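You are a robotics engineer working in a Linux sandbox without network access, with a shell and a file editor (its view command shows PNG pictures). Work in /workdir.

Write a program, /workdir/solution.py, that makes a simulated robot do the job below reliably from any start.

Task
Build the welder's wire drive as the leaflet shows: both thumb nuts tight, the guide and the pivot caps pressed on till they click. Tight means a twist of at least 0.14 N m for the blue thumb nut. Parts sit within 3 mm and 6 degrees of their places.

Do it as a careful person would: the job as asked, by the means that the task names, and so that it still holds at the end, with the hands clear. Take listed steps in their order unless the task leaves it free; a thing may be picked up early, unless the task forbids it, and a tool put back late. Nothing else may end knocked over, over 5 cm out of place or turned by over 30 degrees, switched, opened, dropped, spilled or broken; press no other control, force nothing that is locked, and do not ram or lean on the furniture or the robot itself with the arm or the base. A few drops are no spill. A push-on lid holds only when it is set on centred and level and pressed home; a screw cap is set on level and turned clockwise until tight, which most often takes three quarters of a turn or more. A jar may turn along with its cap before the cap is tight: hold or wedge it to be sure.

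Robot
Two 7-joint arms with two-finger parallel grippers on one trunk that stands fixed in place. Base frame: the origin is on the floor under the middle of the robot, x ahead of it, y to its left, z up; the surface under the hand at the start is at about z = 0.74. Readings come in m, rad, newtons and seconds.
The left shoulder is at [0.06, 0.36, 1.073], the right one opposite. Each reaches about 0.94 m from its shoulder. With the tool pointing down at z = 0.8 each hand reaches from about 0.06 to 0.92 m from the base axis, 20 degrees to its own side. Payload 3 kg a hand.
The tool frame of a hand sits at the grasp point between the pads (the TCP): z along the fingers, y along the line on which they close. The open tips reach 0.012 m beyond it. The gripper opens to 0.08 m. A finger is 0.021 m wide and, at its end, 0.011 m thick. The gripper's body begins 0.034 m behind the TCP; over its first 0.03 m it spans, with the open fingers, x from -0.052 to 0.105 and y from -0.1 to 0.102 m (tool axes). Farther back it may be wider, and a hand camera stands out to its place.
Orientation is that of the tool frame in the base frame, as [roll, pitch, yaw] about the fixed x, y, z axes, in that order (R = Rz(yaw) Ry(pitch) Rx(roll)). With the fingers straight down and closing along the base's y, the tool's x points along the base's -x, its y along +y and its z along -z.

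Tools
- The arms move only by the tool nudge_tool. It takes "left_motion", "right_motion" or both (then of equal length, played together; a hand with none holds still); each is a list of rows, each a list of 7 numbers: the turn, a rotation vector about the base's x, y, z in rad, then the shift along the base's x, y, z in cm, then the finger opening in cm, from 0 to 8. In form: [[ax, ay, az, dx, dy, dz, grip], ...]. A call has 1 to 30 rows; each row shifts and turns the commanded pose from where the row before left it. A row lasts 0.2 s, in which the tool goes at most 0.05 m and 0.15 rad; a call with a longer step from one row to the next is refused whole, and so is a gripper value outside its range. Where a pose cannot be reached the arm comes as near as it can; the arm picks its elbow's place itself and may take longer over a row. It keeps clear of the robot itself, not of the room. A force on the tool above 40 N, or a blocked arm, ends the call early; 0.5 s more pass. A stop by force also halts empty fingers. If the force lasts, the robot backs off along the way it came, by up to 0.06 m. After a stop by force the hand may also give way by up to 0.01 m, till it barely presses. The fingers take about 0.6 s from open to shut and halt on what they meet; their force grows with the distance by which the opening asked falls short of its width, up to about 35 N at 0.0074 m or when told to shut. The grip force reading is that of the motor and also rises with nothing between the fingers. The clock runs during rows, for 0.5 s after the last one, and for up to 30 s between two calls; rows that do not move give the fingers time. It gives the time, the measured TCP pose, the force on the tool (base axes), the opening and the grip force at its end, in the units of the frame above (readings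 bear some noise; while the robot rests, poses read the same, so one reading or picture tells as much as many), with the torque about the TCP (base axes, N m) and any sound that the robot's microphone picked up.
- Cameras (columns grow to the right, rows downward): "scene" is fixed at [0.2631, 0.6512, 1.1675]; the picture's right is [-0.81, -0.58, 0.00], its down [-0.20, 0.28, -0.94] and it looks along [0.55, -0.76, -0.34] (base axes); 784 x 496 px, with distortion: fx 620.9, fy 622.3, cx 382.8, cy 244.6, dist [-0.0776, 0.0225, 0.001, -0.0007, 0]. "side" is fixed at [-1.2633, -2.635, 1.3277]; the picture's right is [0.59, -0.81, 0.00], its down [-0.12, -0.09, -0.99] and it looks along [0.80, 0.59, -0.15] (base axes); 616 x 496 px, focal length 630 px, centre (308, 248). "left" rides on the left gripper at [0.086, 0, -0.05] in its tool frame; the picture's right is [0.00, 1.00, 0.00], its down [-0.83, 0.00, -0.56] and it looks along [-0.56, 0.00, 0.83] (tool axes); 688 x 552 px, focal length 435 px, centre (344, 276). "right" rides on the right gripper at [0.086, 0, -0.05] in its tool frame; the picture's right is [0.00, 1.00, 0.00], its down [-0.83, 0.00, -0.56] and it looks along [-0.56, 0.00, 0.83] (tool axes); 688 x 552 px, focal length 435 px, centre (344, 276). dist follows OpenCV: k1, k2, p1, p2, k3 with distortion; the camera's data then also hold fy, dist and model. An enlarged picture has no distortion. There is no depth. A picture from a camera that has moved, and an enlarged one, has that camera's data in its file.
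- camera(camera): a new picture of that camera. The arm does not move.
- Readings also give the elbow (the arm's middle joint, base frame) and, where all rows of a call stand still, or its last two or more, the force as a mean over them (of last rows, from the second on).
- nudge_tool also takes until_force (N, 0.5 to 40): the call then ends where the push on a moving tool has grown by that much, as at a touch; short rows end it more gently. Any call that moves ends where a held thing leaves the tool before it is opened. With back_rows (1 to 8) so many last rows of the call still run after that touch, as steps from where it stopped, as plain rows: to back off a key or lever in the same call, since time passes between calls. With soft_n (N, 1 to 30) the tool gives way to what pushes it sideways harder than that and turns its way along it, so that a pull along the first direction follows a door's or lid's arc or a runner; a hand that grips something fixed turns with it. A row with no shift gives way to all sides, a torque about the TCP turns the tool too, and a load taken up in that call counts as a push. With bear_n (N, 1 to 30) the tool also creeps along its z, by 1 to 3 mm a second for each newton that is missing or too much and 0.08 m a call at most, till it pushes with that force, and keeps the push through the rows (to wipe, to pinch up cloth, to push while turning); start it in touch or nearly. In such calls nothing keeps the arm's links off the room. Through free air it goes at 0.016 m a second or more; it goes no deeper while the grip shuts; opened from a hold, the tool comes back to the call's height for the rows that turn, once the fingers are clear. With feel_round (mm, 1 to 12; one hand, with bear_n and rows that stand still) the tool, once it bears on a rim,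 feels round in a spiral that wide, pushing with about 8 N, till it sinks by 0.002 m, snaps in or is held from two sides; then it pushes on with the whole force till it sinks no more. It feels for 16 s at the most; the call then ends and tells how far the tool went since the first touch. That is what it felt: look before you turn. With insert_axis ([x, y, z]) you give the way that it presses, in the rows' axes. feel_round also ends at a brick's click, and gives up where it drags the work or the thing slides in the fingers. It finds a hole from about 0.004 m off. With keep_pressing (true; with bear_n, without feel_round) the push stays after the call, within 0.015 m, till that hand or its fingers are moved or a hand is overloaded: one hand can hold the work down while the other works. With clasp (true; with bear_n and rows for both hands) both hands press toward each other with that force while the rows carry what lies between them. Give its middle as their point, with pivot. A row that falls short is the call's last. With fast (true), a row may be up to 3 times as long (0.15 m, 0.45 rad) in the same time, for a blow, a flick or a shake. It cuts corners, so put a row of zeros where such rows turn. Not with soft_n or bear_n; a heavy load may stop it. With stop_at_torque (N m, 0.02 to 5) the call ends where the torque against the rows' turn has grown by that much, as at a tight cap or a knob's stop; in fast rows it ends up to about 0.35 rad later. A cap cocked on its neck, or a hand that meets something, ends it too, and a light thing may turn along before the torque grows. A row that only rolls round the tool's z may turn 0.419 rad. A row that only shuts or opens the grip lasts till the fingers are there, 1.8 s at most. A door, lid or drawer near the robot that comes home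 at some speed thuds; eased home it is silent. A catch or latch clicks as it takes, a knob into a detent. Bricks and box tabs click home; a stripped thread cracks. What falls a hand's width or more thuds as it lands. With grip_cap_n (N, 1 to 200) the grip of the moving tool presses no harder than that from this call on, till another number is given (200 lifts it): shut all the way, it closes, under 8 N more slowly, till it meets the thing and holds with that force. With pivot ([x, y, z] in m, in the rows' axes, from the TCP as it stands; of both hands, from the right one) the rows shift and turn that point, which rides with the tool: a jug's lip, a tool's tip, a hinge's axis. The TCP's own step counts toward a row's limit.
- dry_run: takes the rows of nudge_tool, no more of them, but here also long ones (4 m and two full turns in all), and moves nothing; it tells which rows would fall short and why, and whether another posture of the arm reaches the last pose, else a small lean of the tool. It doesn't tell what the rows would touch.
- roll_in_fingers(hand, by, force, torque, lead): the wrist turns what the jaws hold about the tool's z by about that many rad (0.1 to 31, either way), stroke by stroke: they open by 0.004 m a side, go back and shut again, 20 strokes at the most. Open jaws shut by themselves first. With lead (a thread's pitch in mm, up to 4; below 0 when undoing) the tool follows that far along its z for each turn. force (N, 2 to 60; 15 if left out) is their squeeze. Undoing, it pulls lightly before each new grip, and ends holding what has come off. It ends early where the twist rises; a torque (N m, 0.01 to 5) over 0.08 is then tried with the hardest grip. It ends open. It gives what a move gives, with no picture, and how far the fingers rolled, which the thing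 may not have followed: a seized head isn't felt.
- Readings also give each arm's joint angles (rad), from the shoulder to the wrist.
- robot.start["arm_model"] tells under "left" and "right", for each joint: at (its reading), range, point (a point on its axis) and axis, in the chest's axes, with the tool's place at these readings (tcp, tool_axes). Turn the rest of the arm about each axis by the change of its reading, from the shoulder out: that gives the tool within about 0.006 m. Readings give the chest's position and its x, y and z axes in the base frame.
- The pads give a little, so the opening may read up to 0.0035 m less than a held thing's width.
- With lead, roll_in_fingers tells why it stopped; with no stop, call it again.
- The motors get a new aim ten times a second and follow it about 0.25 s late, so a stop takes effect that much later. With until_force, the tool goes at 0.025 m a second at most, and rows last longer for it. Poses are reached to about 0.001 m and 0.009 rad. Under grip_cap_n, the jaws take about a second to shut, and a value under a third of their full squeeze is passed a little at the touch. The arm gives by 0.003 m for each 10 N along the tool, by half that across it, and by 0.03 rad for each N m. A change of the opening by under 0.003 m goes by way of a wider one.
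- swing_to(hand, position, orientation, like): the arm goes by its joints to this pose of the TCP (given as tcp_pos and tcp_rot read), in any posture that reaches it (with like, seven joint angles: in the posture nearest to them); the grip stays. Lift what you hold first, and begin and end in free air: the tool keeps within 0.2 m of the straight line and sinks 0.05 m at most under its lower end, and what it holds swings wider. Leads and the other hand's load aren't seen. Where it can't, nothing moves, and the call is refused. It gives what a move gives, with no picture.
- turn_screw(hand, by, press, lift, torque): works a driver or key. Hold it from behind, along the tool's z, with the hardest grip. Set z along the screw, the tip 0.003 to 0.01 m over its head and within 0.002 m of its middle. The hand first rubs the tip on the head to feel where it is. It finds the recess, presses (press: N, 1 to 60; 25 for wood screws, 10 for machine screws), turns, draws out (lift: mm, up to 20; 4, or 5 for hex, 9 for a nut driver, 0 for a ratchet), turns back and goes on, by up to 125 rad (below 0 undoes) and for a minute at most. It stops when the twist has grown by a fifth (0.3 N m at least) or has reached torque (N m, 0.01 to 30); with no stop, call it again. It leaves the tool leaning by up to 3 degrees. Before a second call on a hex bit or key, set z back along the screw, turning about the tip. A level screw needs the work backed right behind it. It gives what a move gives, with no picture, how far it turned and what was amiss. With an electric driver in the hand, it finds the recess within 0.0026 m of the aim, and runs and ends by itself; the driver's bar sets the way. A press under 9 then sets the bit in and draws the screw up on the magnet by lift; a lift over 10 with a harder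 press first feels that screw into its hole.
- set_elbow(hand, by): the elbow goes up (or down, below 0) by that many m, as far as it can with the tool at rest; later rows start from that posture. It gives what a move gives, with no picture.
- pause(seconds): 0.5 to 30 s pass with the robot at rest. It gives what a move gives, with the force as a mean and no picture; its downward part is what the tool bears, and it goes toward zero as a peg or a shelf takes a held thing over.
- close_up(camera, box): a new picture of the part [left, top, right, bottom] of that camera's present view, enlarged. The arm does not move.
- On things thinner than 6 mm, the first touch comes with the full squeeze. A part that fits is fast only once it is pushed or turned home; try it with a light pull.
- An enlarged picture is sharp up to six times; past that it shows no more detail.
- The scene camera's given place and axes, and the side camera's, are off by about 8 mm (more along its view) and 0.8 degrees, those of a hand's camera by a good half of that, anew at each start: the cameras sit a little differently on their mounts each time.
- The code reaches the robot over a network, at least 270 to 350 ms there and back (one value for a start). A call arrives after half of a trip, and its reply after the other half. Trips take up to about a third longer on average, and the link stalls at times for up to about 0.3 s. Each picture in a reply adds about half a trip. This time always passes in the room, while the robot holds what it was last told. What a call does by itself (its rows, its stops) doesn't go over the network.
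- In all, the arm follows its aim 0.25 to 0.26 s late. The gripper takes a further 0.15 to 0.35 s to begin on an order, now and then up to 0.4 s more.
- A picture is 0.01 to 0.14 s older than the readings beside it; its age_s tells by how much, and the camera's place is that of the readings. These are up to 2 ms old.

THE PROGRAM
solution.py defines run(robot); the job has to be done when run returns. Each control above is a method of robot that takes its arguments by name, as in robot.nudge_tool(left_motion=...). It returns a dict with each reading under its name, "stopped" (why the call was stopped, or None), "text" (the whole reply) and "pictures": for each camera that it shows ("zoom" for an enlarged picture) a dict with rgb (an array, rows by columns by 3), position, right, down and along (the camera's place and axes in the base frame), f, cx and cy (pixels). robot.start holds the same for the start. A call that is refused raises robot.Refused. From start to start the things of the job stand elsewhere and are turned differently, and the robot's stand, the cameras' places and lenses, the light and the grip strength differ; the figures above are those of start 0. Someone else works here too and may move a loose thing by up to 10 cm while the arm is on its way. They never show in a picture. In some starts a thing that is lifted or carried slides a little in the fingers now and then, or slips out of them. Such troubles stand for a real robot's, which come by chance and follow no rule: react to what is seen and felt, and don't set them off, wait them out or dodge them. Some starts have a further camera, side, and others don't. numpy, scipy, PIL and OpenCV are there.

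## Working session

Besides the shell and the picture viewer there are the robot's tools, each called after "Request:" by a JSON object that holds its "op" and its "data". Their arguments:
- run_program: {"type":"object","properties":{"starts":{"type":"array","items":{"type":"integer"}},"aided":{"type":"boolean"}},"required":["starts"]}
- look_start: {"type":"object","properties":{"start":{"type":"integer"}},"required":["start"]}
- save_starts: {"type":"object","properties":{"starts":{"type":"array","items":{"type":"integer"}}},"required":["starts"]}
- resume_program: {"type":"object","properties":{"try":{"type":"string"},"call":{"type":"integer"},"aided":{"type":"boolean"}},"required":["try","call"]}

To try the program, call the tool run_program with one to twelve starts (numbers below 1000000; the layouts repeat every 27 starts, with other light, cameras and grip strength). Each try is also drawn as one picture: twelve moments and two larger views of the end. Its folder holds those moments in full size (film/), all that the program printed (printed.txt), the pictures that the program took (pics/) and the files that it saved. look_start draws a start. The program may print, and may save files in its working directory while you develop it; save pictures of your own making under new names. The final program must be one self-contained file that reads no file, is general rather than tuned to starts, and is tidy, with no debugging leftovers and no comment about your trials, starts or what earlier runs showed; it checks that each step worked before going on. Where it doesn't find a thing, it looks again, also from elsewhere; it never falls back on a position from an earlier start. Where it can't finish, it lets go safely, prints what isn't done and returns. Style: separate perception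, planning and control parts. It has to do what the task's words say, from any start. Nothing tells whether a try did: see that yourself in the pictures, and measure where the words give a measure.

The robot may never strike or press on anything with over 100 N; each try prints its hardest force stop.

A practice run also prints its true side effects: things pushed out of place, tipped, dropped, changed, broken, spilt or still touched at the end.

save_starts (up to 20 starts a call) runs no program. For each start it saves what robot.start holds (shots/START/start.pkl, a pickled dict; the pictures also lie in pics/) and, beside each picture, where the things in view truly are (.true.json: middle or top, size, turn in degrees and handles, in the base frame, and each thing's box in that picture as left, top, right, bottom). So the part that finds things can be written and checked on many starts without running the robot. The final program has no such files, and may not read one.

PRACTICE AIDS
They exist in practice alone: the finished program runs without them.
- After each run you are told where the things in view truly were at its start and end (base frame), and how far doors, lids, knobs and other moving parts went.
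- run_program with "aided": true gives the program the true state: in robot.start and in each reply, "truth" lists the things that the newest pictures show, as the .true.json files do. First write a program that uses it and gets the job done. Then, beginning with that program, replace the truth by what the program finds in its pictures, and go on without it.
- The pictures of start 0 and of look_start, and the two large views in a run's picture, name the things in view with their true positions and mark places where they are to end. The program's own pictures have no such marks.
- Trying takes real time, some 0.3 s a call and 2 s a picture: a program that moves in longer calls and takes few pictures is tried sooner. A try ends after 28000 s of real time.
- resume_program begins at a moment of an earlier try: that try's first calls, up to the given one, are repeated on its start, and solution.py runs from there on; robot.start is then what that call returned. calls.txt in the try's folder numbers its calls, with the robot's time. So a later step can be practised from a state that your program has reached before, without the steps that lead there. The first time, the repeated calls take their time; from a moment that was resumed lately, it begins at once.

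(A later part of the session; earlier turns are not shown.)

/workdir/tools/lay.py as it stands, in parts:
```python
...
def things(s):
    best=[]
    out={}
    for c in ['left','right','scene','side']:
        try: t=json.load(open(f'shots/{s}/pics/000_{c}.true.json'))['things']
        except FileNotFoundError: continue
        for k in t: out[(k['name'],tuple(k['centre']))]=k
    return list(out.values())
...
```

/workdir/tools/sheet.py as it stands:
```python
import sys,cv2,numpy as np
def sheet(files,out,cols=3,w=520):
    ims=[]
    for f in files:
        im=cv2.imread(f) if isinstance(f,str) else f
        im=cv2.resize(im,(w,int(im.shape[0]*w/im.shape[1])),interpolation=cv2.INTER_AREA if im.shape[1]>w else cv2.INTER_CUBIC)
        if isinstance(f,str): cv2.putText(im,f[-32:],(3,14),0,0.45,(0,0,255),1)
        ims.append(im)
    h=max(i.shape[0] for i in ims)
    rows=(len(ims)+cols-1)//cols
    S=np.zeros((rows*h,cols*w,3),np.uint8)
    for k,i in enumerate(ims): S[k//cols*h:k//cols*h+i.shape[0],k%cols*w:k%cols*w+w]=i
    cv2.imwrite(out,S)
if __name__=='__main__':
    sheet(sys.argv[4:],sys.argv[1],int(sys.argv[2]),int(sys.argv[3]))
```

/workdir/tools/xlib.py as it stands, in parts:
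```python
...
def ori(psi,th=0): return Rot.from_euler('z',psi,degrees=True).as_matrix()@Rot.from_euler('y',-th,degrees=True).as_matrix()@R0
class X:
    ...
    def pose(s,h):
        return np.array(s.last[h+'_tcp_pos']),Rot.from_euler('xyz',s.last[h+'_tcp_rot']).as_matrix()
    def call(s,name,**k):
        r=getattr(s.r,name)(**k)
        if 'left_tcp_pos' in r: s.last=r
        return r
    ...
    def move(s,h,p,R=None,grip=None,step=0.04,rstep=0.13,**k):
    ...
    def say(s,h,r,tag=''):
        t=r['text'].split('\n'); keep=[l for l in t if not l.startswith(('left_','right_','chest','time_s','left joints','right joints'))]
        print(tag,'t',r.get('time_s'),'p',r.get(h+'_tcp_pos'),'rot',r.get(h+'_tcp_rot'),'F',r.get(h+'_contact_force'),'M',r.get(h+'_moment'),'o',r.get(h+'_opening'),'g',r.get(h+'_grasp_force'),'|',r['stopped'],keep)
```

```bash
cd /workdir; python3 -c "
import sys; sys.path.insert(0,'tools')
from lay import things
import pickle
for s in (0,27,54,16,43,70):
    d=pickle.load(open(f'shots/{s}/start.pkl','rb'))
    print(s,[(t['centre'][:2],t['yaw']) for t in things(s)][:5],d['left_tcp_pos'],d['chest position'],list(d['pictures']))
"; python3 tools/sheet.py v/a.png 3 640 shots/{0,16,22}/pics/000_left.png shots/{0,16,22}/pics/000_scene.png
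```

```text
0 [([0.759, 0.191], 15.0), ([0.714, -0.11], 173.0), ([0.768, -0.007], 96.0), ([0.69, -0.179], -110.0), ([0.906, -0.103], 160.0)] [0.6373, 0.2823, 1.0293] [-0.0001, 0.0001, 1.0729] ['scene', 'right', 'left', 'side']
27 [([0.759, 0.192], 15.0), ([0.714, -0.109], 173.0), ([0.768, -0.007], 96.0), ([0.69, -0.178], -110.0), ([0.906, -0.103], 160.0)] [0.5985, 0.2371, 1.1073] [0.0001, -0.0001, 1.0731] ['scene', 'right', 'left', 'side']
54 [([0.759, 0.191], 15.0), ([0.714, -0.11], 173.0), ([0.768, -0.007], 96.0), ([0.69, -0.179], -110.0), ([0.906, -0.103], 160.0)] [0.6521, 0.1698, 1.0468] [-0.0001, 0.0001, 1.073] ['scene', 'right', 'left', 'side']
16 [([0.812, 0.288], 82.0), ([0.664, -0.085], -84.0), ([0.639, 0.007], -3.0), ([0.662, -0.142], -11.0), ([0.837, 0.015], -84.0)] [0.625, 0.2162, 1.0659] [-0.0001, -0.0, 1.0727] ['scene', 'right', 'left', 'side']
43 [([0.812, 0.288], 82.0), ([0.664, -0.085], -84.0), ([0.639, 0.007], -3.0), ([0.662, -0.142], -11.0), ([0.837, 0.015], -84.0)] [0.5386, 0.2442, 1.0985] [0.0001, 0.0001, 1.0729] ['scene', 'right', 'left', 'side']
70 [([0.812, 0.288], 82.0), ([0.664, -0.085], -84.0), ([0.639, 0.007], -3.0), ([0.662, -0.142], -11.0), ([0.837, 0.015], -84.0)] [0.5577, 0.3029, 1.0288] [-0.0001, -0.0, 1.0731] ['scene', 'right', 'left', 'side']
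```

View /workdir/v/a.png

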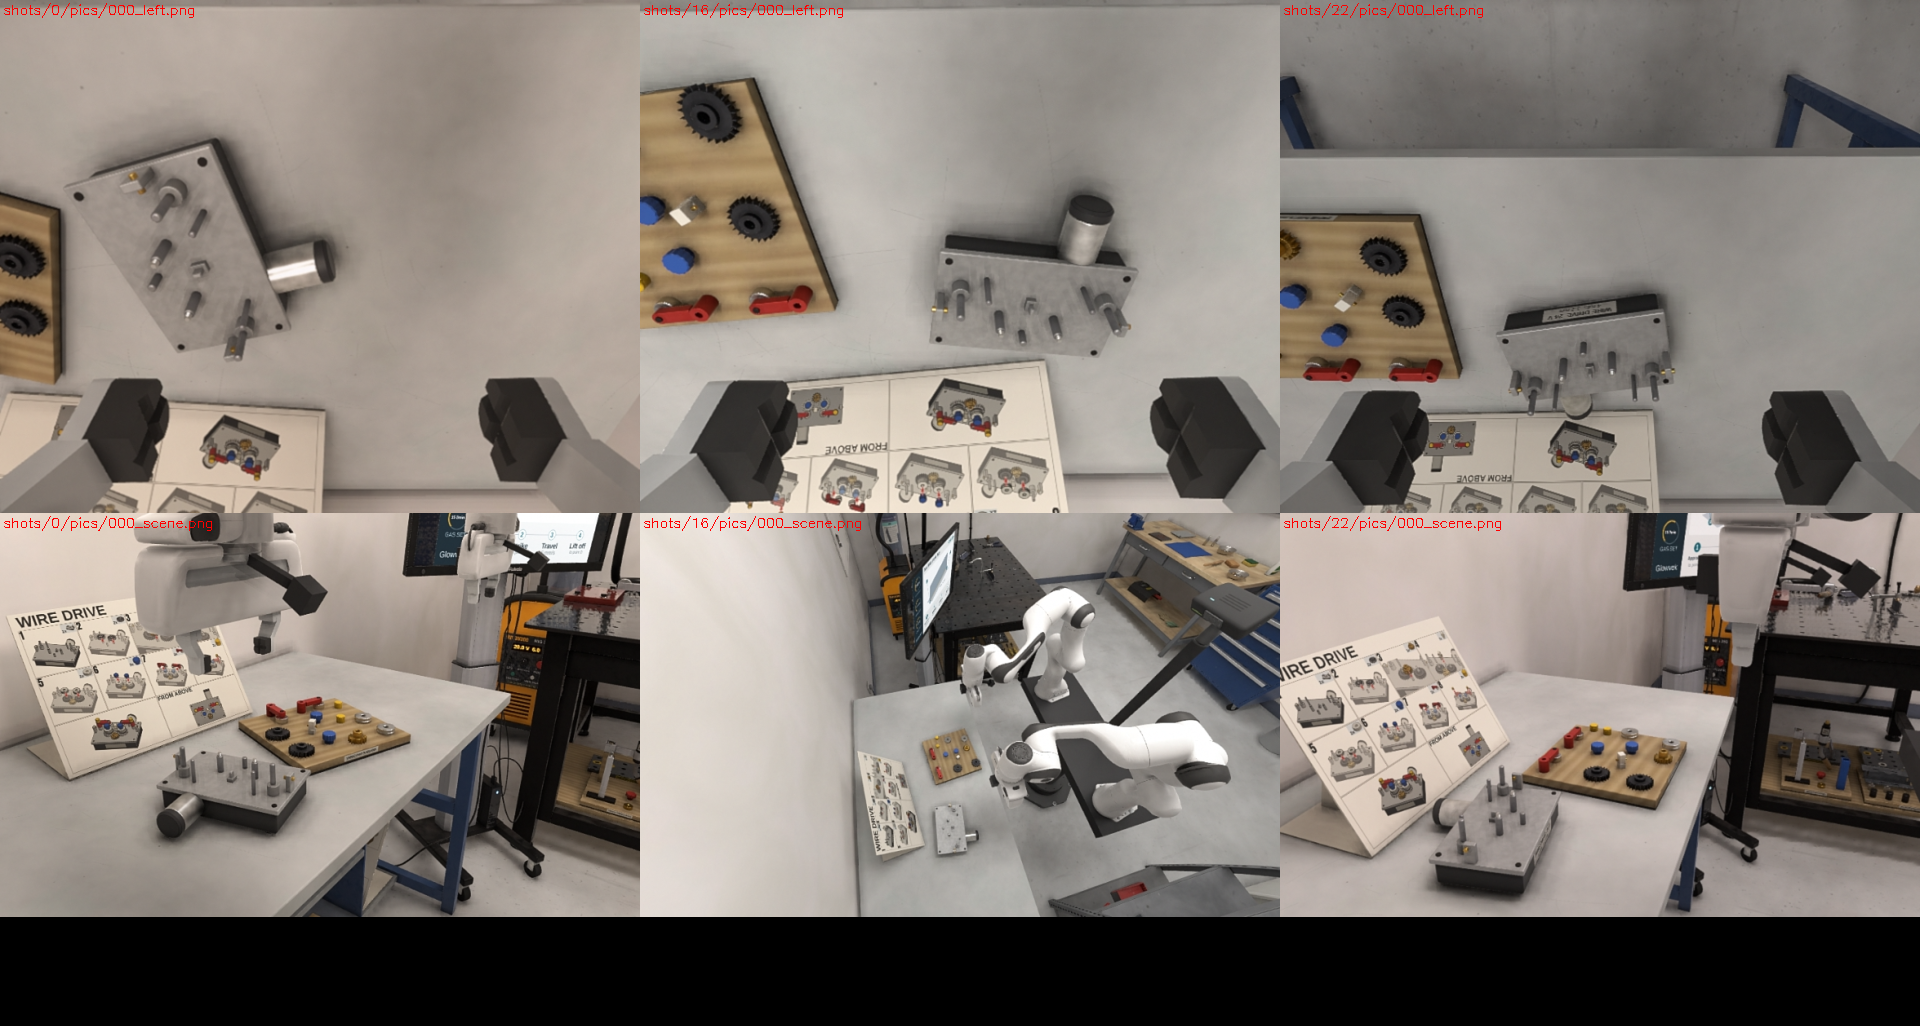

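```bash
cd /workdir; cat > /tmp/e.py <<'E'
def run(robot):
    np.set_printoptions(precision=1,suppress=True,linewidth=200)
    x=X(robot)
    x.move('left',[0.66,0.25,0.95],ori(0))
    for name,seq in [('0.05mm',[[[0,0,0,0,0,0.005*s,8]] for s in (1,-1)*5]),('2mm',[[[0,0,0,0,0,0.2*s,8]] for s in (1,-1)*5]),('10rows1mm',[[[0,0,0,0,0,0.1*s,8]]*10 for s in (1,-1)*5]),('3cm',[[[0,0,0,0,0,3*s,8]] for s in (1,-1)*5]),('3cm+still',[[[0,0,0,0,0,3*s,8]]+[[0,0,0,0,0,0,8]]*4 for s in (1,-1)*5]),('grip',[[[0,0,0,0,0,0,7+s]] for s in (-1,1)*3])]:
        E=[];cum=np.zeros(3);A=[]
        for rows in seq:
            x.rows('left',rows); cum+=np.array(rows)[:,3:6].sum(0)/100
            x.call('pause',seconds=0.5)
            p,R=x.pose('left'); E.append((p-cum-[0.66,0.25,0.95])*1000); A.append(Rot.from_matrix(R@ori(0).T).as_rotvec()*1000)
        print(name); print(np.array(E).T); print('rot',np.abs(A).max(0))
    for h,sy,az in(('right',-0.36,15),):
      for flip,th in ((0,0),(0,10),(1,0),(1,10),(1,20),(1,30),(1,40)):
        lo,hi=0.7,0.95
        for it in range(7):
            m=(lo+hi)/2; p=np.array([0.06+m*np.cos(np.radians(az)),sy+m*np.sin(np.radians(az)),0.78])
            p0,Rc=x.pose(h); rows=[[0,0,np.radians(az+180*flip),0,0,0,8]]
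            R1=Rot.from_euler('z',az+180*flip,degrees=True).as_matrix()@Rc
            rv=Rot.from_matrix(ori(az+180*flip,-th if flip else th)@R1.T).as_rotvec()
            rows.append([*rv,*((p-p0)*100),8])
            t=robot.dry_run(right_motion=[list(map(float,r)) for r in rows])['text']
            if 'would fall short' in t: hi=m; bad=t
            else: lo=m; good=t
        print(flip,th,round(lo,4),bad[:250])
    print(good)
    # push plate with closed fingers on its long side
    x.move('left',[0.674,0.40,0.90],ori(90),grip=0)
    x.move('left',[0.674,0.345,0.778],ori(90))
    for k in range(8):
        r=x.rows('left',[[0,0,0,0,-0.3,0,0]]*2+[[0,0,0,0,0,0,0]]*3,until_force=30); x.say('left',r)
        if r['stopped']: break
    x.move('left',[0.674,0.36,0.80]); x.move('left',[0.674,0.36,0.95])
E
cat tools/xlib.py /tmp/e.py > solution.py
```

```text
(no output)
```

Request:
{"op": "run_program", "data": {"starts": [1]}}

```text
start 1: the program ran to its end; ended at 197 s after 171 calls; force stops 0; side effects: none; picture: runs/007_start1/film.png
truly, at the start (base frame, m): drive plate middle [0.646, 0.218, 0.787], turned 90.0 degrees; brass pinion middle [0.628, -0.066, 0.77], turned -90.0 degrees; black roll gear middle [0.619, 0.033, 0.768], turned 163.0 degrees; silver feed roll middle [0.628, -0.151, 0.766], turned -90.0 degrees; red pressure arm middle [0.809, 0.015, 0.773], turned -90.0 degrees; black roll gear middle [0.712, 0.024, 0.768], turned -90.0 degrees; silver feed roll middle [0.698, -0.151, 0.766], turned -90.0 degrees; red pressure arm middle [0.81, -0.095, 0.773], turned -90.0 degrees; blue thumb nut middle [0.702, -0.033, 0.77], turned 115.0 degrees; yellow pivot cap middle [0.673, -0.097, 0.767], turned -15.0 degrees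; blue thumb nut middle [0.761, -0.16, 0.77], turned -118.0 degrees; yellow pivot cap middle [0.752, -0.117, 0.767], turned 38.0 degrees; white wire guide middle [0.617, -0.021, 0.774], turned -78.0 degrees; drive parts board middle [0.718, -0.061, 0.75], turned -90.0 degrees
truly, at the end (base frame, m): drive plate middle [0.646, 0.21, 0.787], turned 90.0 degrees; brass pinion middle [0.628, -0.066, 0.77], turned -90.0 degrees; black roll gear middle [0.619, 0.033, 0.768], turned 163.0 degrees; silver feed roll middle [0.628, -0.151, 0.766], turned -90.0 degrees; red pressure arm middle [0.809, 0.015, 0.773], turned -90.0 degrees; black roll gear middle [0.712, 0.024, 0.768], turned -90.0 degrees; silver feed roll middle [0.698, -0.151, 0.766], turned -90.0 degrees; red pressure arm middle [0.81, -0.095, 0.773], turned -90.0 degrees; blue thumb nut middle [0.702, -0.033, 0.77], turned 115.0 degrees; yellow pivot cap middle [0.673, -0.097, 0.767], turned -15.0 degrees; blue thumb nut middle [0.761, -0.16, 0.77], turned -118.0 degrees; yellow pivot cap middle [0.752, -0.117, 0.767], turned 38.0 degrees; white wire guide middle [0.617, -0.021, 0.774], turned -78.0 degrees; drive parts board middle [0.718, -0.061, 0.75], turned -90.0 degrees
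.6]
grip
[[0.1 0.1 0.1 0.1 0.1 0.1]
 [0.  0.  0.  0.  0.  0. ]
 [0.2 0.2 0.2 0.2 0.2 0.2]]
rot [0.4 0.  0.4]
0 0 0.8035 right hand would fall short: row 2 (row 2: the arm is stretched; short by 0.004 m and 0.0 rad; no clear posture reaches the last pose from here; it does with the tool turned by [0.454, -0.262, 0.0] rad about the base axes)
0 10 0.8348 right hand would fall short: row 2 (row 2: the arm is stretched; short by 0.003 m and 0.0 rad; no clear posture reaches the last pose from here; it does with the tool turned by [0.14, -0.506, 0.0] rad about the base axes)
1 0 0.8035 right hand would fall short: row 2 (row 2: the arm is stretched; short by 0.004 m and 0.0 rad; no clear posture reaches the last pose from here; it does with the tool turned by [0.454, -0.262, 0.0] rad about the base axes)
1 10 0.8367 right hand would fall short: row 2 (row 2: the arm is stretched; short by 0.005 m and 0.0 rad; no clear posture reaches the last pose from here; it does with the tool turned by [0.14, -0.506, 0.0] rad about the base axes)
1 20 0.8621 right hand would fall short: row 2 (row 2: the arm is stretched; short by 0.005 m and 0.0 rad; no clear posture reaches the last pose from here)
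1 30 0.8836 right hand would fall short: row 2 (row 2: the arm is stretched; short by 0.005 m and 0.0 rad; no clear posture reaches the last pose from here)
1 40 0.8953 right hand would fall short: row 2 (row 2: the arm is stretched; short by 0.005 m and 0.0 rad; no clear posture reaches the last pose from here)
every row is in reach
 t 186.5 p [0.6733, 0.3381, 0.7802] rot [3.14, -0.001, -1.574] F [0.1, -0.1, 0.9] M [-0.03, 0.0, 0.01] o 0.0 g 28.6 | None []
 t 188.4 p [0.6742, 0.3326, 0.7798] rot [-3.142, -0.003, -1.576] F [-0.6, 0.6, 2.2] M [-0.05, -0.02, -0.01] o 0.0 g 29.1 | None []
 t 190.2 p [0.6743, 0.3316, 0.78] rot [-3.14, -0.005, -1.574] F [-4.0, 9.0, 4.5] M [-0.3, -0.04, -0.12] o 0.0 g 28.5 | None []
 t 192.1 p [0.6739, 0.3279, 0.7798] rot [-3.14, -0.009, -1.573] F [-0.5, 15.5, 4.0] M [-0.44, 0.04, -0.14] o 0.0 g 28.6 | None []
 t 193.6 p [0.6736, 0.3237, 0.7798] rot [-3.141, -0.012, -1.571] F [0.5, -0.6, 1.1] M [-0.06, -0.01, 0.02] o 0.0 g 28.4 | stopped in row 3 (left hand): the force on the tool changed by as much as was asked; the commanded pose now lies on the row's line, as far along as the tool got ["stopped in row 3 (left hand): the force on the tool changed by as much as was asked; the commanded pose now lies on the row's line, as far along as the tool got"]
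```

```bash
cd /workdir; head -38 runs/006*/printed.txt | cut -c1-260
```

```text
head: cannot open 'runs/006*/printed.txt' for reading: No such file or directory
```

```bash
cd /workdir; head -26 runs/007*/printed.txt | cut -c1-200
```

```text
0.05mm
[[-2.1 -1.1 -1.1 -0.8 -0.5 -0.5  0.3  0.3  0.3  0.3]
 [-1.  -0.9 -1.   0.1  1.   1.   0.7  0.7  0.7  0.7]
 [-1.  -0.9 -0.1 -0.2  0.8  0.8  0.8  0.8  0.8  0.8]]
rot [0.4 0.  0.4]
2mm
[[ 0.2  0.1  0.3 -0.9 -1.  -0.6  0.6 -0.7 -0.9 -0.8]
 [ 0.8 -0.2  1.   0.1  0.   0.  -0.3 -0.1  0.1  0.3]
 [ 1.   1.7  0.5  0.7  0.5  0.4  0.6 -0.3 -0.8  0.3]]
rot [0.4 0.  0.4]
10rows1mm
[[-0.6 -0.9  0.4 -0.7 -0.7 -0.5 -0.4  0.1 -0.1 -0.1]
 [-0.3 -0.2  0.   0.6  0.   0.   1.  -0.2  0.1  0.9]
 [ 0.7  0.6  0.9 -0.2  1.4 -0.1  0.9  0.7  0.5  0.9]]
rot [0.4 0.  0.4]
3cm
[[-0.6 -0.5 -1.4 -1.4 -1.3 -0.7  0.1  0.3 -0.6 -0.1]
 [-0.1  0.9  1.1 -0.6 -0.1 -0.1  0.7  2.   0.2  1.3]
 [ 1.5  0.6 -0.4  0.4  1.1  2.6  2.   2.3  1.7 -0.2]]
rot [0.4 0.  0.4]
3cm+still
[[-1.2 -0.8 -2.  -1.5 -1.7 -1.6 -0.8 -0.7 -0.8  0.1]
 [ 1.5 -0.8 -0.7 -1.3  0.3  1.3 -0.1  2.  -1.1  0. ]
 [-0.6  0.   1.   0.8  0.2  0.   1.3 -1.3  0.3  0.2]]
rot [0.4 0.  1.6]
grip
```

```bash
cd /workdir; mkdir -p src; cat > src/a_model.py <<'E'
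"""Builds the welder's wire drive with a two-armed robot.

The file has five parts: the model (sizes of the robot and of the parts), perception,
planning, control, and the job that ties them together. Lengths are in metres.
"""
from dataclasses import dataclass, field, replace
from itertools import combinations

import cv2
import numpy as np
from scipy.ndimage import gaussian_filter1d, map_coordinates
from scipy.optimize import least_squares
from scipy.spatial.transform import Rotation

# ======================================================================================
# Model
# ======================================================================================

MM = 0.001
DEG = np.pi / 180
UP = np.array([0.0, 0.0, 1.0])

# The robot. Tool axes: z along the fingers, y along the closing line, x toward the camera.
SHOULDER = {"left": np.array([0.06, 0.36, 1.073]), "right": np.array([0.06, -0.36, 1.073])}
YAW_RANGE = {"left": (-3.648, 2.077), "right": (-2.077, 3.648)}  # from the arm's bearing
ARM_LENGTH, WRIST_OFFSET, WRIST_TO_TCP = 0.719, 0.088, 0.207
TOOL_DOWN = np.diag([-1.0, 1.0, -1.0])
CAMERA_AT = np.array([0.086, 0.0, -0.05])
CAMERA_ALONG = np.array([-0.5623, 0.0, 0.827])
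CAMERA_TILT = 34.2 * DEG
TIP = 12 * MM
FULL_OPEN = 80 * MM

TABLE_Z = 0.74
BOARD_HEIGHT, BOARD_HALF = 20 * MM, 125 * MM
PLATE_HEIGHT = 46 * MM

# The plate's frame: origin in the middle of its top face, x along its length, y to the motor.
SCREWS = np.array([[-90, -54, 1], [90, -54, 1], [90, 54, 1], [-90, 54, 1]]) * MM
SCREW_RADIUS = 3.5 * MM


def rot_z(angle):
    c, s = np.cos(angle), np.sin(angle)
    return np.array([[c, -s, 0.0], [s, c, 0.0], [0.0, 0.0, 1.0]])


def rot_y(angle):
    c, s = np.cos(angle), np.sin(angle)
    return np.array([[c, 0.0, s], [0.0, 1.0, 0.0], [-s, 0.0, c]])


def wrap(angle, period=2 * np.pi):
    return (angle + period / 2) % period - period / 2


def norm(vector):
    return np.linalg.norm(vector, axis=-1)


@dataclass
class Pose:
    """Place and turn about the vertical of a thing that stands upright."""
    pos: np.ndarray
    yaw: float = 0.0

    def place(self, local):
        return self.pos + np.asarray(local) @ rot_z(self.yaw).T

    def local(self, points):
        return (np.asarray(points) - self.pos) @ rot_z(self.yaw)


@dataclass
class ToolPose:
    """Pose of a hand. At yaw 0 its camera is on the robot's side; a positive lean
    swings the fingertips away from the camera, about the closing line."""
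    pos: np.ndarray
    yaw: float = 0.0
    lean: float = 0.0

    @property
    def axes(self):
        return rot_z(self.yaw) @ rot_y(-self.lean) @ TOOL_DOWN

    def shifted(self, shift):
        return replace(self, pos=self.pos + shift)

    def raised(self, height):
        return self.shifted(height * UP)

    def blend(self, other, share):
        return ToolPose(self.pos + share * (other.pos - self.pos),
                        self.yaw + share * (other.yaw - self.yaw),
                        self.lean + share * (other.lean - self.lean))
E
cat > src/b_view.py <<'E'


# ======================================================================================
# Perception
# ======================================================================================

class View:
    """A picture of a hand camera. `mount` corrects the camera's given place (three shifts
    and three turns in its own axes). Pixel (0, 0) is the middle of the first pixel."""

    def __init__(self, picture, mount=np.zeros(6)):
        self.picture = picture
        self.rgb = picture["rgb"]
        self.f = picture["f"]
        self.centre = np.array([picture["cx"], picture["cy"]]) - 0.5
        given = np.column_stack([picture["right"], picture["down"], picture["along"]])
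        u, _, vt = np.linalg.svd(given)
        given = u @ vt
        self.origin = np.asarray(picture["position"]) + given @ mount[:3]
        self.axes = given @ Rotation.from_rotvec(mount[3:]).as_matrix()

    def depth(self, points):
        return (np.asarray(points) - self.origin) @ self.axes[:, 2]

    def project(self, points):
        q = (np.asarray(points) - self.origin) @ self.axes
        return self.centre + self.f * q[..., :2] / np.maximum(q[..., 2:], 1e-3)

    def to_level(self, pixels, z):
        q = (np.asarray(pixels, float) - self.centre) / self.f
        rays = np.concatenate([q, np.ones_like(q[..., :1])], axis=-1) @ self.axes.T
        return self.origin + rays * (z - self.origin[2]) / np.minimum(rays[..., 2:], -1e-3)

    def inside(self, pixels, margin=0):
        height, width = self.rgb.shape[:2]
        u, v = pixels[..., 0], pixels[..., 1]
        return (u >= margin) & (u <= width - 1 - margin) & (v >= margin) & (v <= height - 1 - margin)

    def sample(self, pixels, image=None):
        """Colours (or the values of another image) at these pixels."""
        image = self.rgb if image is None else image
        where = [pixels[..., 1], pixels[..., 0]]
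        if image.ndim == 2:
            return map_coordinates(image, where, order=1, mode="nearest", output=float)
        return np.stack([self.sample(pixels, image[..., k]) for k in range(image.shape[2])], axis=-1)

    def grey(self):
        return self.rgb.astype(np.float32).mean(axis=2)


# ---- the plate -----------------------------------------------------------------------

def find_screw_heads(view, z):
    """Pixels of the dark round spots that have the size of a screw head at this height."""
    grey = cv2.GaussianBlur(view.grey(), (0, 0), 0.7)
    reach = int(np.clip(5 * view.f * SCREW_RADIUS / (view.origin[2] - z), 15, 151)) | 1
    ground = cv2.morphologyEx(grey, cv2.MORPH_CLOSE, np.ones((reach, reach), np.uint8))
    count, labels, stats, centres = cv2.connectedComponentsWithStats((grey < 0.55 * ground).astype(np.uint8))
    heads = []
    for k in range(1, count):
        left, top, width, height, area = stats[k]
        if area < 12 or not view.inside(np.array([[left, top], [left + width, top + height]]), 5).all():
            continue
        rows, columns = np.nonzero(labels[top:top + height, left:left + width] == k)
        spot = view.to_level(np.column_stack([columns + left, rows + top]), z)[:, :2]
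        radii = 2 * np.sqrt(np.maximum(np.linalg.eigvalsh(np.cov(spot.T)), 0)) / SCREW_RADIUS
        if radii[0] < 0.72 or radii[1] > 1.45:
            continue
        window = np.s_[top - 5:top + height + 5, left - 5:left + width + 5]
        core = (labels[window] == k).astype(np.uint8)
        near = cv2.dilate(core, np.ones((5, 5), np.uint8))
        rim = cv2.dilate(core, np.ones((7, 7), np.uint8)) > near
        patch = grey[window]
        dark, light = np.percentile(patch[core > 0], 30), np.median(patch[rim])
        if dark > 0.5 * light or np.percentile(patch[rim], 5) < 0.65 * light:
            continue
        weight = np.clip(((light - patch) / (light - dark) - 0.25) / 0.5, 0, 1) * near
        rows, columns = np.indices(patch.shape)
        heads.append(np.array([(weight * columns).sum(), (weight * rows).sum()]) / weight.sum() + [left - 5, top - 5])
    return np.array(heads).reshape(-1, 2)


def fit_flat(local, seen):
    """The upright pose that best lays the local points on the seen ones."""
    a, b = local - local.mean(axis=0), seen - seen.mean(axis=0)
    yaw = np.arctan2((a[:, 0] * b[:, 1] - a[:, 1] * b[:, 0]).sum(), (a[:, :2] * b[:, :2]).sum())
    return Pose(seen.mean(axis=0) - rot_z(yaw) @ local.mean(axis=0), yaw)


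def match_screws(view, plate_z, tolerance, least=3):
    """The plate's pose, up to half a turn, from the pattern of its screws; with the pixel of each."""
    pixels = find_screw_heads(view, plate_z + SCREWS[0, 2])
    spots = view.to_level(pixels, plate_z + SCREWS[0, 2])
    best = None
    for i, j in combinations(range(len(spots)), 2):
        for a, b in ((0, 1), (1, 0), (1, 2), (2, 1)):
            if abs(norm(spots[i] - spots[j]) - norm(SCREWS[a] - SCREWS[b])) > tolerance:
                continue
            gaps = norm(fit_flat(SCREWS[[a, b]], spots[[i, j]]).place(SCREWS)[:, None] - spots)
            found = [k for k in range(4) if gaps[k].min() < 1.5 * tolerance]
            if len(found) < least:
                continue
            which = gaps[found].argmin(axis=1)
            pose = fit_flat(SCREWS[found], spots[which])
            rank = (len(found), -norm(pose.place(SCREWS[found]) - spots[which]).max())
            if best is None or rank > best[0]:
                best = rank, pose, dict(zip(found, pixels[which]))
    return best and best[1:]


def turned_half(pose, screws):
    return Pose(pose.pos, wrap(pose.yaw + np.pi)), {(k + 2) % 4: pixel for k, pixel in screws.items()}


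def calibrate_on_plate(sightings, plate):
    """Camera mount and plate pose from several (picture, screw pixels); also the residual in pixels."""
    def residuals(x):
        points = Pose(x[6:9], x[9]).place(SCREWS)
        errors = [View(picture, x[:6]).project(points[list(screws)]) - np.array(list(screws.values()))
                  for picture, screws in sightings]
        return np.concatenate([np.concatenate(errors).ravel(), 0.1 * x[:3] / (5 * MM), 0.1 * x[3:6] / (0.5 * DEG)])

    fit = least_squares(residuals, np.r_[np.zeros(6), plate.pos, plate.yaw], x_scale=MM, loss="soft_l1", f_scale=0.3)
    return fit.x[:6], Pose(fit.x[6:9], fit.x[9]), np.sqrt(np.mean(fit.fun[:-6] ** 2))
E
cat > src/d_control.py <<'E'


# ======================================================================================
# Control
# ======================================================================================

class Hand:
    """One arm with its gripper and camera."""

    def __init__(self, robot, side):
        self.robot, self.side = robot, side
        self.mount = np.zeros(6)
        self.reply = robot.start
        self.opening_asked = FULL_OPEN if self.opening > FULL_OPEN - 2 * MM else self.opening
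        self.aim_pos, self.aim_axes = self.pos, self.axes

    # ---- readings

    def reading(self, name):
        return self.reply[f"{self.side}_{name}"]

    @property
    def pos(self):
        return np.array(self.reading("tcp_pos"))

    @property
    def axes(self):
        return Rotation.from_euler("xyz", self.reading("tcp_rot")).as_matrix()

    @property
    def force(self):
        return np.array(self.reading("contact_force"))

    @property
    def opening(self):
        return self.reading("opening")

    @property
    def pose(self):
        axes = self.axes
        yaw = np.arctan2(-axes[0, 1], axes[1, 1])
        middle = bearing(self.side, self.pos) + np.mean(YAW_RANGE[self.side])
        return ToolPose(self.pos, middle + wrap(yaw - middle), np.arcsin(-axes[2, 0]))

    # ---- moves

    def play(self, rows, **options):
        """Runs rows of (turn, shift) and keeps track of the pose that the arm aims at."""
        motion = [[*map(float, turn), *map(float, 100 * np.asarray(shift)), float(100 * self.opening_asked)]
                  for turn, shift in rows]
        self.reply = self.robot.nudge_tool(**{f"{self.side}_motion": motion}, **options)
        for turn, shift in rows:
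            self.aim_pos = self.aim_pos + shift
            self.aim_axes = Rotation.from_rotvec(turn).as_matrix() @ self.aim_axes
        lag = Rotation.from_matrix(self.axes @ self.aim_axes.T).as_rotvec()
        if self.reply["stopped"] or "bear_n" in options or "soft_n" in options or norm(self.pos - self.aim_pos) > 6 * MM:
            self.aim_pos, self.aim_axes = self.pos, self.axes
        else:
            self.aim_pos = self.aim_pos + 0.35 * (self.pos - self.aim_pos)
            self.aim_axes = Rotation.from_rotvec(0.5 * lag).as_matrix() @ self.aim_axes
        return self.reply

    def rows_through(self, poses, step, turn_step=0.13):
        rows, start = [], replace(self.pose, pos=self.aim_pos)
        pos, axes = self.aim_pos, self.aim_axes
        for goal in poses:
            turn = np.hypot(goal.yaw - start.yaw, goal.lean - start.lean)
            count = int(max(1, np.ceil(norm(goal.pos - start.pos) / step), np.ceil(turn / turn_step)))
            for k in range(1, count + 1):
                pose = start.blend(goal, k / count)
                rows.append((Rotation.from_matrix(pose.axes @ axes.T).as_rotvec(), pose.pos - pos))
                pos, axes = pose.pos, pose.axes
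            start = goal
        return rows

    def move(self, *poses, step=0.04, opening=None, settle=2, **options):
        """Goes through the poses; tells whether the move ran to its end."""
        if opening is not None:
            self.opening_asked = min(opening, FULL_OPEN)
        rows = self.rows_through(poses, step) + STILL * settle
        for first in range(0, len(rows), 30):
            if self.play(rows[first:first + 30], **options)["stopped"]:
                return False
        return True

    def set_opening(self, opening, **options):
        self.opening_asked = min(opening, FULL_OPEN)
        return self.play(STILL * 2, **options)

    def rest(self, seconds=0.5):
        self.reply = self.robot.pause(seconds=seconds)

    # ---- pictures

    def look(self):
        return View(self.robot.camera(camera=self.side)["pictures"][self.side], self.mount)

    def zoom(self, point, radius):
        """An enlarged picture of a ball round this point."""
        whole = self.robot.start["pictures"][self.side]
        height, width = whole["rgb"].shape[:2]
        camera = np.column_stack([[0, 1, 0], np.cross(CAMERA_ALONG, [0, 1, 0]), CAMERA_ALONG])
        q = (self.axes.T @ (point - self.pos) - CAMERA_AT) @ camera - self.mount[:3]
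        middle = np.array([whole["cx"], whole["cy"]]) + whole["f"] * q[:2] / q[2]
        share = np.clip(2 * whole["f"] * radius * norm(q) / q[2] ** 2 / height, 1 / 6, 1)
        size = share * np.array([width, height])
        corner = np.clip(middle - size / 2, 0, [width, height] - size)
        box = [int(round(v)) for v in (*corner, *(corner + size))]
        return View(self.robot.close_up(camera=self.side, box=box)["pictures"]["zoom"], self.mount)


STILL = [(np.zeros(3), np.zeros(3))]
E
cat > src/c_plan.py <<'E'


# ======================================================================================
# Planning
# ======================================================================================

def bearing(side, point):
    offset = point - SHOULDER[side]
    return np.arctan2(offset[1], offset[0])


def reach_to_spare(side, pose):
    """By how much the arm is short of its full stretch in this pose."""
    along = pose.axes[:, 2]
    flange = pose.pos - WRIST_TO_TCP * along - SHOULDER[side]
    axial = flange @ along
    return ARM_LENGTH - np.hypot(axial, norm(flange - axial * along) - WRIST_OFFSET)


def camera_pose(point, distance, yaw, lean):
    """The pose in which the hand's camera looks at the point from this distance."""
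    pose = ToolPose(np.zeros(3), yaw, lean)
    return pose.shifted(point - pose.axes @ (CAMERA_AT + distance * CAMERA_ALONG))
E
cat > /tmp/t.py <<'E'
import pickle,sys
sys.path.insert(0,'tools'); from lay import things
for s in list(range(28))+[43,54,70]:
    d=pickle.load(open(f'shots/{s}/start.pkl','rb')); v=View(d['pictures']['left'])
    m=match_screws(v,0.786,6*MM); p=[t for t in things(s) if t['name']=='drive plate'][0]
    c=Pose(np.array(p['centre']),p['yaw']*DEG).place([0,-0.028,0])
    print(s,len(find_screw_heads(v,0.787)),m and (len(m[1]),np.round((m[0].pos-c)[:2]*1000).tolist(),round(wrap(m[0].yaw-p['yaw']*DEG,np.pi)/DEG,1)),end=' | ')
E
cat src/*.py /tmp/t.py > /tmp/t2.py; python3 /tmp/t2.py
```

```text
0 6 (4, [-2.0, 3.0], np.float64(0.7)) | 1 7 (4, [4.0, -7.0], np.float64(-0.1)) | 2 6 (4, [6.0, -2.0], np.float64(0.2)) | 3 7 (4, [-3.0, 2.0], np.float64(-0.2)) | 4 9 (4, [-1.0, 7.0], np.float64(-0.3)) | 5 5 (3, [2.0, 5.0], np.float64(0.3)) | 6 5 (4, [-8.0, 1.0], np.float64(-0.2)) | 7 7 (4, [-5.0, -1.0], np.float64(-0.1)) | 8 9 (4, [-12.0, -1.0], np.float64(0.3)) | 9 6 None | 10 4 (3, [-7.0, 1.0], np.float64(-0.6)) | 11 10 (3, [-2.0, -3.0], np.float64(0.3)) | 12 7 (4, [0.0, 6.0], np.float64(-0.4)) | 13 8 (4, [5.0, 2.0], np.float64(-0.1)) | 14 6 (3, [-11.0, -2.0], np.float64(0.4)) | 15 3 (3, [-2.0, -10.0], np.float64(0.2)) | 16 7 (4, [-6.0, 6.0], np.float64(0.9)) | 17 5 (3, [8.0, -1.0], np.float64(0.2)) | 18 6 (4, [-2.0, -9.0], np.float64(-0.4)) | 19 5 (4, [5.0, 6.0], np.float64(-0.0)) | 20 5 (4, [-6.0, -3.0], np.float64(0.5)) | 21 7 (4, [-1.0, -5.0], np.float64(-0.4)) | 22 6 (3, [-63.0, -265.0], np.float64(80.8)) | 23 7 (4, [-4.0, -1.0], np.float64(-0.2)) | 24 8 (4, [-12.0, 5.0], np.float64(0.2)) | 25 5 (3, [-4.0, 3.0], np.float64(-0.0)) | 26 5 (4, [-11.0,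 -3.0], np.float64(-0.3)) | 27 4 (4, [-0.0, -10.0], np.float64(0.4)) | 43 7 (4, [-3.0, -6.0], np.float64(0.4)) | 54 6 (4, [-2.0, -2.0], np.float64(0.6)) | 70 4 (3, [3.0, -1.0], np.float64(0.1)) | 
```

```bash
cd /workdir; cat >> src/a_model.py <<'E'


@dataclass(frozen=True)
class Grip:
    """A way to hold a part: the jaws' width, the height of the fingertips over its foot,
    the middle between the pads on its x axis, and the closing line's angle to its y axis
    (None: any)."""
    width: float
    tips: float
    offset: float = 0.0
    angle: float | None = None


@dataclass(frozen=True)
class Kind:
    """A kind of part. Its frame has the origin at the foot of its bore. `bulk` lists upright
    cylinders (x, y, radius, top) that cover it; `period` is the turn after which it looks
    the same (0: it is round)."""
    name: str
    height: float
    bulk: tuple
    grips: tuple
    period: float = 0.0


def millimetres(*rows):
    return tuple(tuple(value * MM for value in row) for row in rows)


GEAR = Kind("black roll gear", 16 * MM, millimetres((0, 0, 24, 10), (0, 0, 10, 16)), (Grip(48 * MM, 1.5 * MM),))
PINION = Kind("brass pinion", 21 * MM, millimetres((0, 0, 18, 10), (0, 0, 9, 21)), (Grip(18 * MM, 12 * MM),))
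GUIDE = Kind("white wire guide", 28 * MM, millimetres((0, 0, 10.5, 28)),
             (Grip(15 * MM, 13 * MM, 0, 0.0), Grip(12 * MM, 20 * MM, 0, 90 * DEG)), np.pi)
ROLL = Kind("silver feed roll", 12 * MM, millimetres((0, 0, 18, 12)), (Grip(36 * MM, 2 * MM),))
NUT = Kind("blue thumb nut", 20 * MM, millimetres((0, 0, 13, 20)), (Grip(26 * MM, 9 * MM),))
ARM = Kind("red pressure arm", 26 * MM,
           millimetres((0, 0, 10, 26), (15, 0, 9, 26), (25, 0, 9, 26), (35, 0, 9, 26), (45, 0, 8, 27), (45, 0, 13, 12)),
           (Grip(20 * MM, 10 * MM, 0, 0.0), Grip(63 * MM, 16 * MM, 21.5 * MM, 90 * DEG)), 2 * np.pi)
CAP = Kind("yellow pivot cap", 14 * MM, millimetres((0, 0, 9, 14)), (Grip(18 * MM, 3 * MM),))
KINDS = (GEAR, PINION, GUIDE, ROLL, NUT, ARM, CAP)


@dataclass(frozen=True)
class Seat:
    """Where a part belongs in the plate's frame, and the height of the pin that it goes on."""
    kind: Kind
    x: float
    y: float
    z: float
    pin_top: float
    yaw: float = 0.0

    def on(self, plate):
        return Pose(plate.place([self.x, self.y, self.z]), plate.yaw + self.yaw)


def seat(kind, x, y, z, pin_top, yaw=0):
    return Seat(kind, x * MM, y * MM, z * MM, pin_top * MM, yaw * DEG)


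# The leaflet's steps, in their order.
STEPS = (
    (seat(GEAR, -30, -8, 0, 34), seat(GEAR, 30, -8, 0, 34)),
    (seat(PINION, 0, -32, 0, 18),),
    (seat(GUIDE, 0, 11, 6, 15),),
    (seat(ROLL, -30, -8, 16, 34), seat(ROLL, 30, -8, 16, 34)),
    (seat(NUT, -30, -8, 28, 34), seat(NUT, 30, -8, 28, 34)),
    (seat(ARM, -75, 24.5, 16, 49), seat(ARM, 75, 24.5, 16, 49, 180)),
    (seat(CAP, -75, 24.5, 42, 49), seat(CAP, 75, 24.5, 42, 49)),
)

# What stands on the bare plate, and the plate itself with its motor, as (x, y, radius, top).
PLATE_PINS = millimetres((-30, -8, 5, 34), (30, -8, 5, 34), (0, -32, 4, 18), (-75, 24.5, 4, 49), (75, 24.5, 4, 49),
                         (-50, 36.5, 3, 38), (50, 36.5, 3, 38))
PLATE_BULK = PLATE_PINS + millimetres(
    (0, 11, 8, 15), (-75, 24.5, 10, 16), (75, 24.5, 10, 16), (-94.5, 6.5, 9, 28), (94.5, 6.5, 9, 28),
    *((x, y, 24, 0) for x in np.linspace(-85, 85, 7) for y in np.linspace(-48, 48, 4)),
    (40, 80, 24, -4), (40, 102, 26, -4))


@dataclass(eq=False)
class Part:
    kind: Kind
    pose: Pose


def placed_bulk(bulk, pose):
    """Cylinders of a thing as rows of (x, y, top, radius) in the base frame."""
    bulk = np.array(bulk)
    return np.column_stack([pose.place(bulk[:, [0, 1, 3]]), bulk[:, 2]])
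E
cat >> src/c_plan.py <<'E'


REACH_MARGIN = 6 * MM
FINGER_HALF_WIDTH = 10.5 * MM
JAW_PLAY = 5 * MM
LEANS = np.array([0, -4, 4, -8, 8, -12, -16, -20, -24, -28, -32, -36]) * DEG


def can_reach(side, pose, margin=REACH_MARGIN):
    low, high = YAW_RANGE[side]
    return low + 0.2 < pose.yaw - bearing(side, pose.pos) < high - 0.2 and reach_to_spare(side, pose) > margin


def hand_points(opening):
    """Points on the fingers and under the gripper's body, in the tool frame."""
    across = np.linspace(-FINGER_HALF_WIDTH, FINGER_HALF_WIDTH, 5)
    outline = millimetres((0, 12), (5.5, 12), (11, 12), (14, 2), (17, -8), (22, -20), (27, -30), (0, -8))
    fingers = [(x, sign * (opening / 2 + y), z) for x in across for y, z in outline for sign in (-1, 1)]
    body = [(x, y, -0.034) for x in (-0.04, -0.02, 0, 0.02, 0.04) for y in np.linspace(-0.1, 0.1, 17)]
    camera = [(x, y, -0.034) for x in (0.06, 0.075, 0.09, 0.105) for y in (-0.025, -0.012, 0, 0.012, 0.025)]
    return np.array(fingers + body + camera)


def clearance(pose, points, obstacles):
    """The least gap between the hand and upright cylinders that it comes down on from above."""
    points = pose.pos + points @ pose.axes.T
    beside = norm(points[:, None, :2] - obstacles[:, :2]) - obstacles[:, 3]
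    return np.maximum(beside, points[:, None, 2] - obstacles[:, 2]).min(initial=1.0)


def grip_pose(part_pose, grip, yaw, lean):
    """The hand's pose that holds the part this way, its lowest corner at the grip's height."""
    pose = ToolPose(part_pose.place([grip.offset, 0, grip.tips + FINGER_HALF_WIDTH * abs(np.sin(lean))]), yaw, lean)
    return pose.shifted(-TIP * pose.axes[:, 2])


def yaws_for(side, part_pose, grip):
    """The yaws within the wrist's range at which the jaws suit the part."""
    low, high = bearing(side, part_pose.pos) + np.array(YAW_RANGE[side])
    step, phase = (10 * DEG, 0.0) if grip.angle is None else (np.pi, part_pose.yaw + grip.angle)
    return phase + step * np.arange(np.ceil((low - phase) / step), np.floor((high - phase) / step) + 1)


def grip_options(side, part_pose, grip, lean, obstacles, rise=0.0):
    """Reachable poses of the hand on a part at this place, each with its clearance."""
    points = hand_points(min(grip.width + 2 * JAW_PLAY, FULL_OPEN))
    obstacles = obstacles[norm(obstacles[:, :2] - part_pose.pos[:2]) < 0.17]
    poses = (grip_pose(part_pose, grip, yaw, lean).raised(rise) for yaw in yaws_for(side, part_pose, grip))
    return [(pose, clearance(pose, points, obstacles)) for pose in poses if can_reach(side, pose)]
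E
cat > tools/dev.py <<'E'

import pickle, os
np.set_printoptions(precision=2,suppress=True,linewidth=200)
LOG=[]
def keep(hand,view,tag,**k):
    LOG.append(dict(tag=tag,hand=hand.side,pic=view.picture,mount=hand.mount,p=hand.pos,R=hand.axes,opening=hand.opening,**k)); return view
def say(h,tag='',ref=None):
    r=h.reply; t=r['text'].split('\n'); ks=[l[:230] for l in t if not l.startswith(('left_','right_','chest','time_s','left joints','right joints'))]
    p=h.pos-(ref if ref is not None else 0)
    print(f"{tag} t{r.get('time_s')} p{np.round(p*1000,1)} F{h.force} M{h.reading('moment')} o{h.opening*1000:.1f} g{h.reading('grasp_force')}",*ks)
def true_parts(truth):
    out=[]
    for t in truth:
        for k in KINDS:
            if k.name==t['name']:
                p=Pose(np.array([*t['centre'][:2],t['foot_top_z'][0]]),t['yaw']*DEG)
                if k is ARM: p=Pose(p.place([-0.024,0,0]),p.yaw)
                out.append(Part(k,p))
    return out
def true_plate(truth):
    t=[t for t in truth if t['name']=='drive plate'][0]
    p=Pose(np.array([*t['centre'][:2],0.786]),t['yaw']*DEG); return Pose(p.place([0,-0.028,0]),p.yaw)
def dev_calibrate(L,plate):
    S=[]; b=bearing('left',plate.pos)
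    for yaw,lean in [(0,0),(70,0),(-60,0),(-120,-10),(-180,-34),(-180,-5)]:
        pose=camera_pose(plate.pos,0.24,b+yaw*DEG,lean*DEG)
        if not can_reach('left',pose): print('skip',yaw); continue
        L.move(pose,settle=4); v=keep(L,L.look(),'cal'); m=match_screws(v,0.786,6*MM)
        if not m: print('no match'); continue
        if abs(wrap(m[0].yaw-plate.yaw))>1.5: m=turned_half(*m)
        S.append((v.picture,m[1]))
    L.mount,plate,rms=calibrate_on_plate(S,plate)
    print('mount',L.mount[:3]*1000,L.mount[3:]/DEG,'plate',plate.pos*1000,plate.yaw/DEG,'rms',rms,[len(s[1]) for s in S])
    return plate
E
cat > /tmp/e.py <<'E'
def run(robot):
    L=Hand(robot,'left'); R=Hand(robot,'right')
    parts=true_parts(robot.start['truth']); plate=dev_calibrate(L,true_plate(robot.start['truth']))
    R.move(ToolPose(np.array([0.5,-0.4,1.0])))
    done=[]
    def obst(skip): return np.vstack([placed_bulk(PLATE_BULK,plate)]+[placed_bulk(p.kind.bulk,p.pose) for p in parts if p is not skip])
    try:
      for step in STEPS[:4]:
        for st in step:
            part=min((p for p in parts if p.kind is st.kind and p not in done),key=lambda p:norm(p.pose.pos-SHOULDER['left']))
            grip=st.kind.grips[0]; goal=st.on(plate)
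            pk=grip_options('left',part.pose,grip,0,obst(part))
            rise=5*MM if st.kind is GEAR else 0
            pl=grip_options('left',goal,grip,0,obst(part),rise)
            if not pk: print('unreachable',st.kind.name); continue
            sc=lambda o:min(o[1],6*MM)-abs(o[0].yaw)*0.5*MM
            a,ca=max(pk,key=sc); b,cb=max(pl,key=sc); print('==',st.kind.name,'clear',ca,cb,a.yaw/DEG,b.yaw/DEG)
            L.move(replace(a,pos=np.r_[a.pos[:2],0.9]),opening=grip.width+2*JAW_PLAY); L.move(a.raised(0.03)); 
            keep(L,L.zoom(part.pose.pos+0.01*UP,0.035),'pre '+st.kind.name)
            L.move(a,step=0.01,settle=3); say(L,'at',a.pos)
            L.set_opening(0); say(L,'shut',a.pos); off=L.pos-a.pos; offl=L.axes.T@off; offl[1]=0
            L.move(replace(a,pos=np.r_[a.pos[:2],0.9])); L.move(replace(b,pos=np.r_[b.pos[:2],0.92]),settle=3)
            keep(L,L.look(),'over '+st.kind.name); keep(L,L.zoom(L.pos+L.axes@[0,0,0.008],0.03),'hand '+st.kind.name)
            b=b.shifted(b.axes@offl); seatp=b.raised(-rise).pos
            L.move(b.raised(st.pin_top-st.z+4*MM-rise),settle=3); say(L,'hover',seatp)
            keep(L,L.zoom(L.pos+L.axes@[0,0,0.015],0.035),'hover '+st.kind.name)
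            L.move(b.raised(-2*MM if not rise else 0),step=0.003,until_force=8,settle=0); say(L,'down',seatp)
            if L.pos[2]>b.pos[2]+2*MM or st.kind is GUIDE:
                L.play(STILL*5,bear_n=20,feel_round=3); say(L,'feel',seatp)
            L.set_opening(grip.width+2*JAW_PLAY); say(L,'open',seatp)
            L.move(b.raised(0.07)); keep(L,L.zoom(goal.pos+0.01*UP,0.04),'after '+st.kind.name)
            part.pose=goal; done.append(part)
    finally:
        pickle.dump(LOG,open('log.pkl','wb'))
E
cat src/*.py tools/dev.py /tmp/e.py > solution.py
```

```text
(no output)
```

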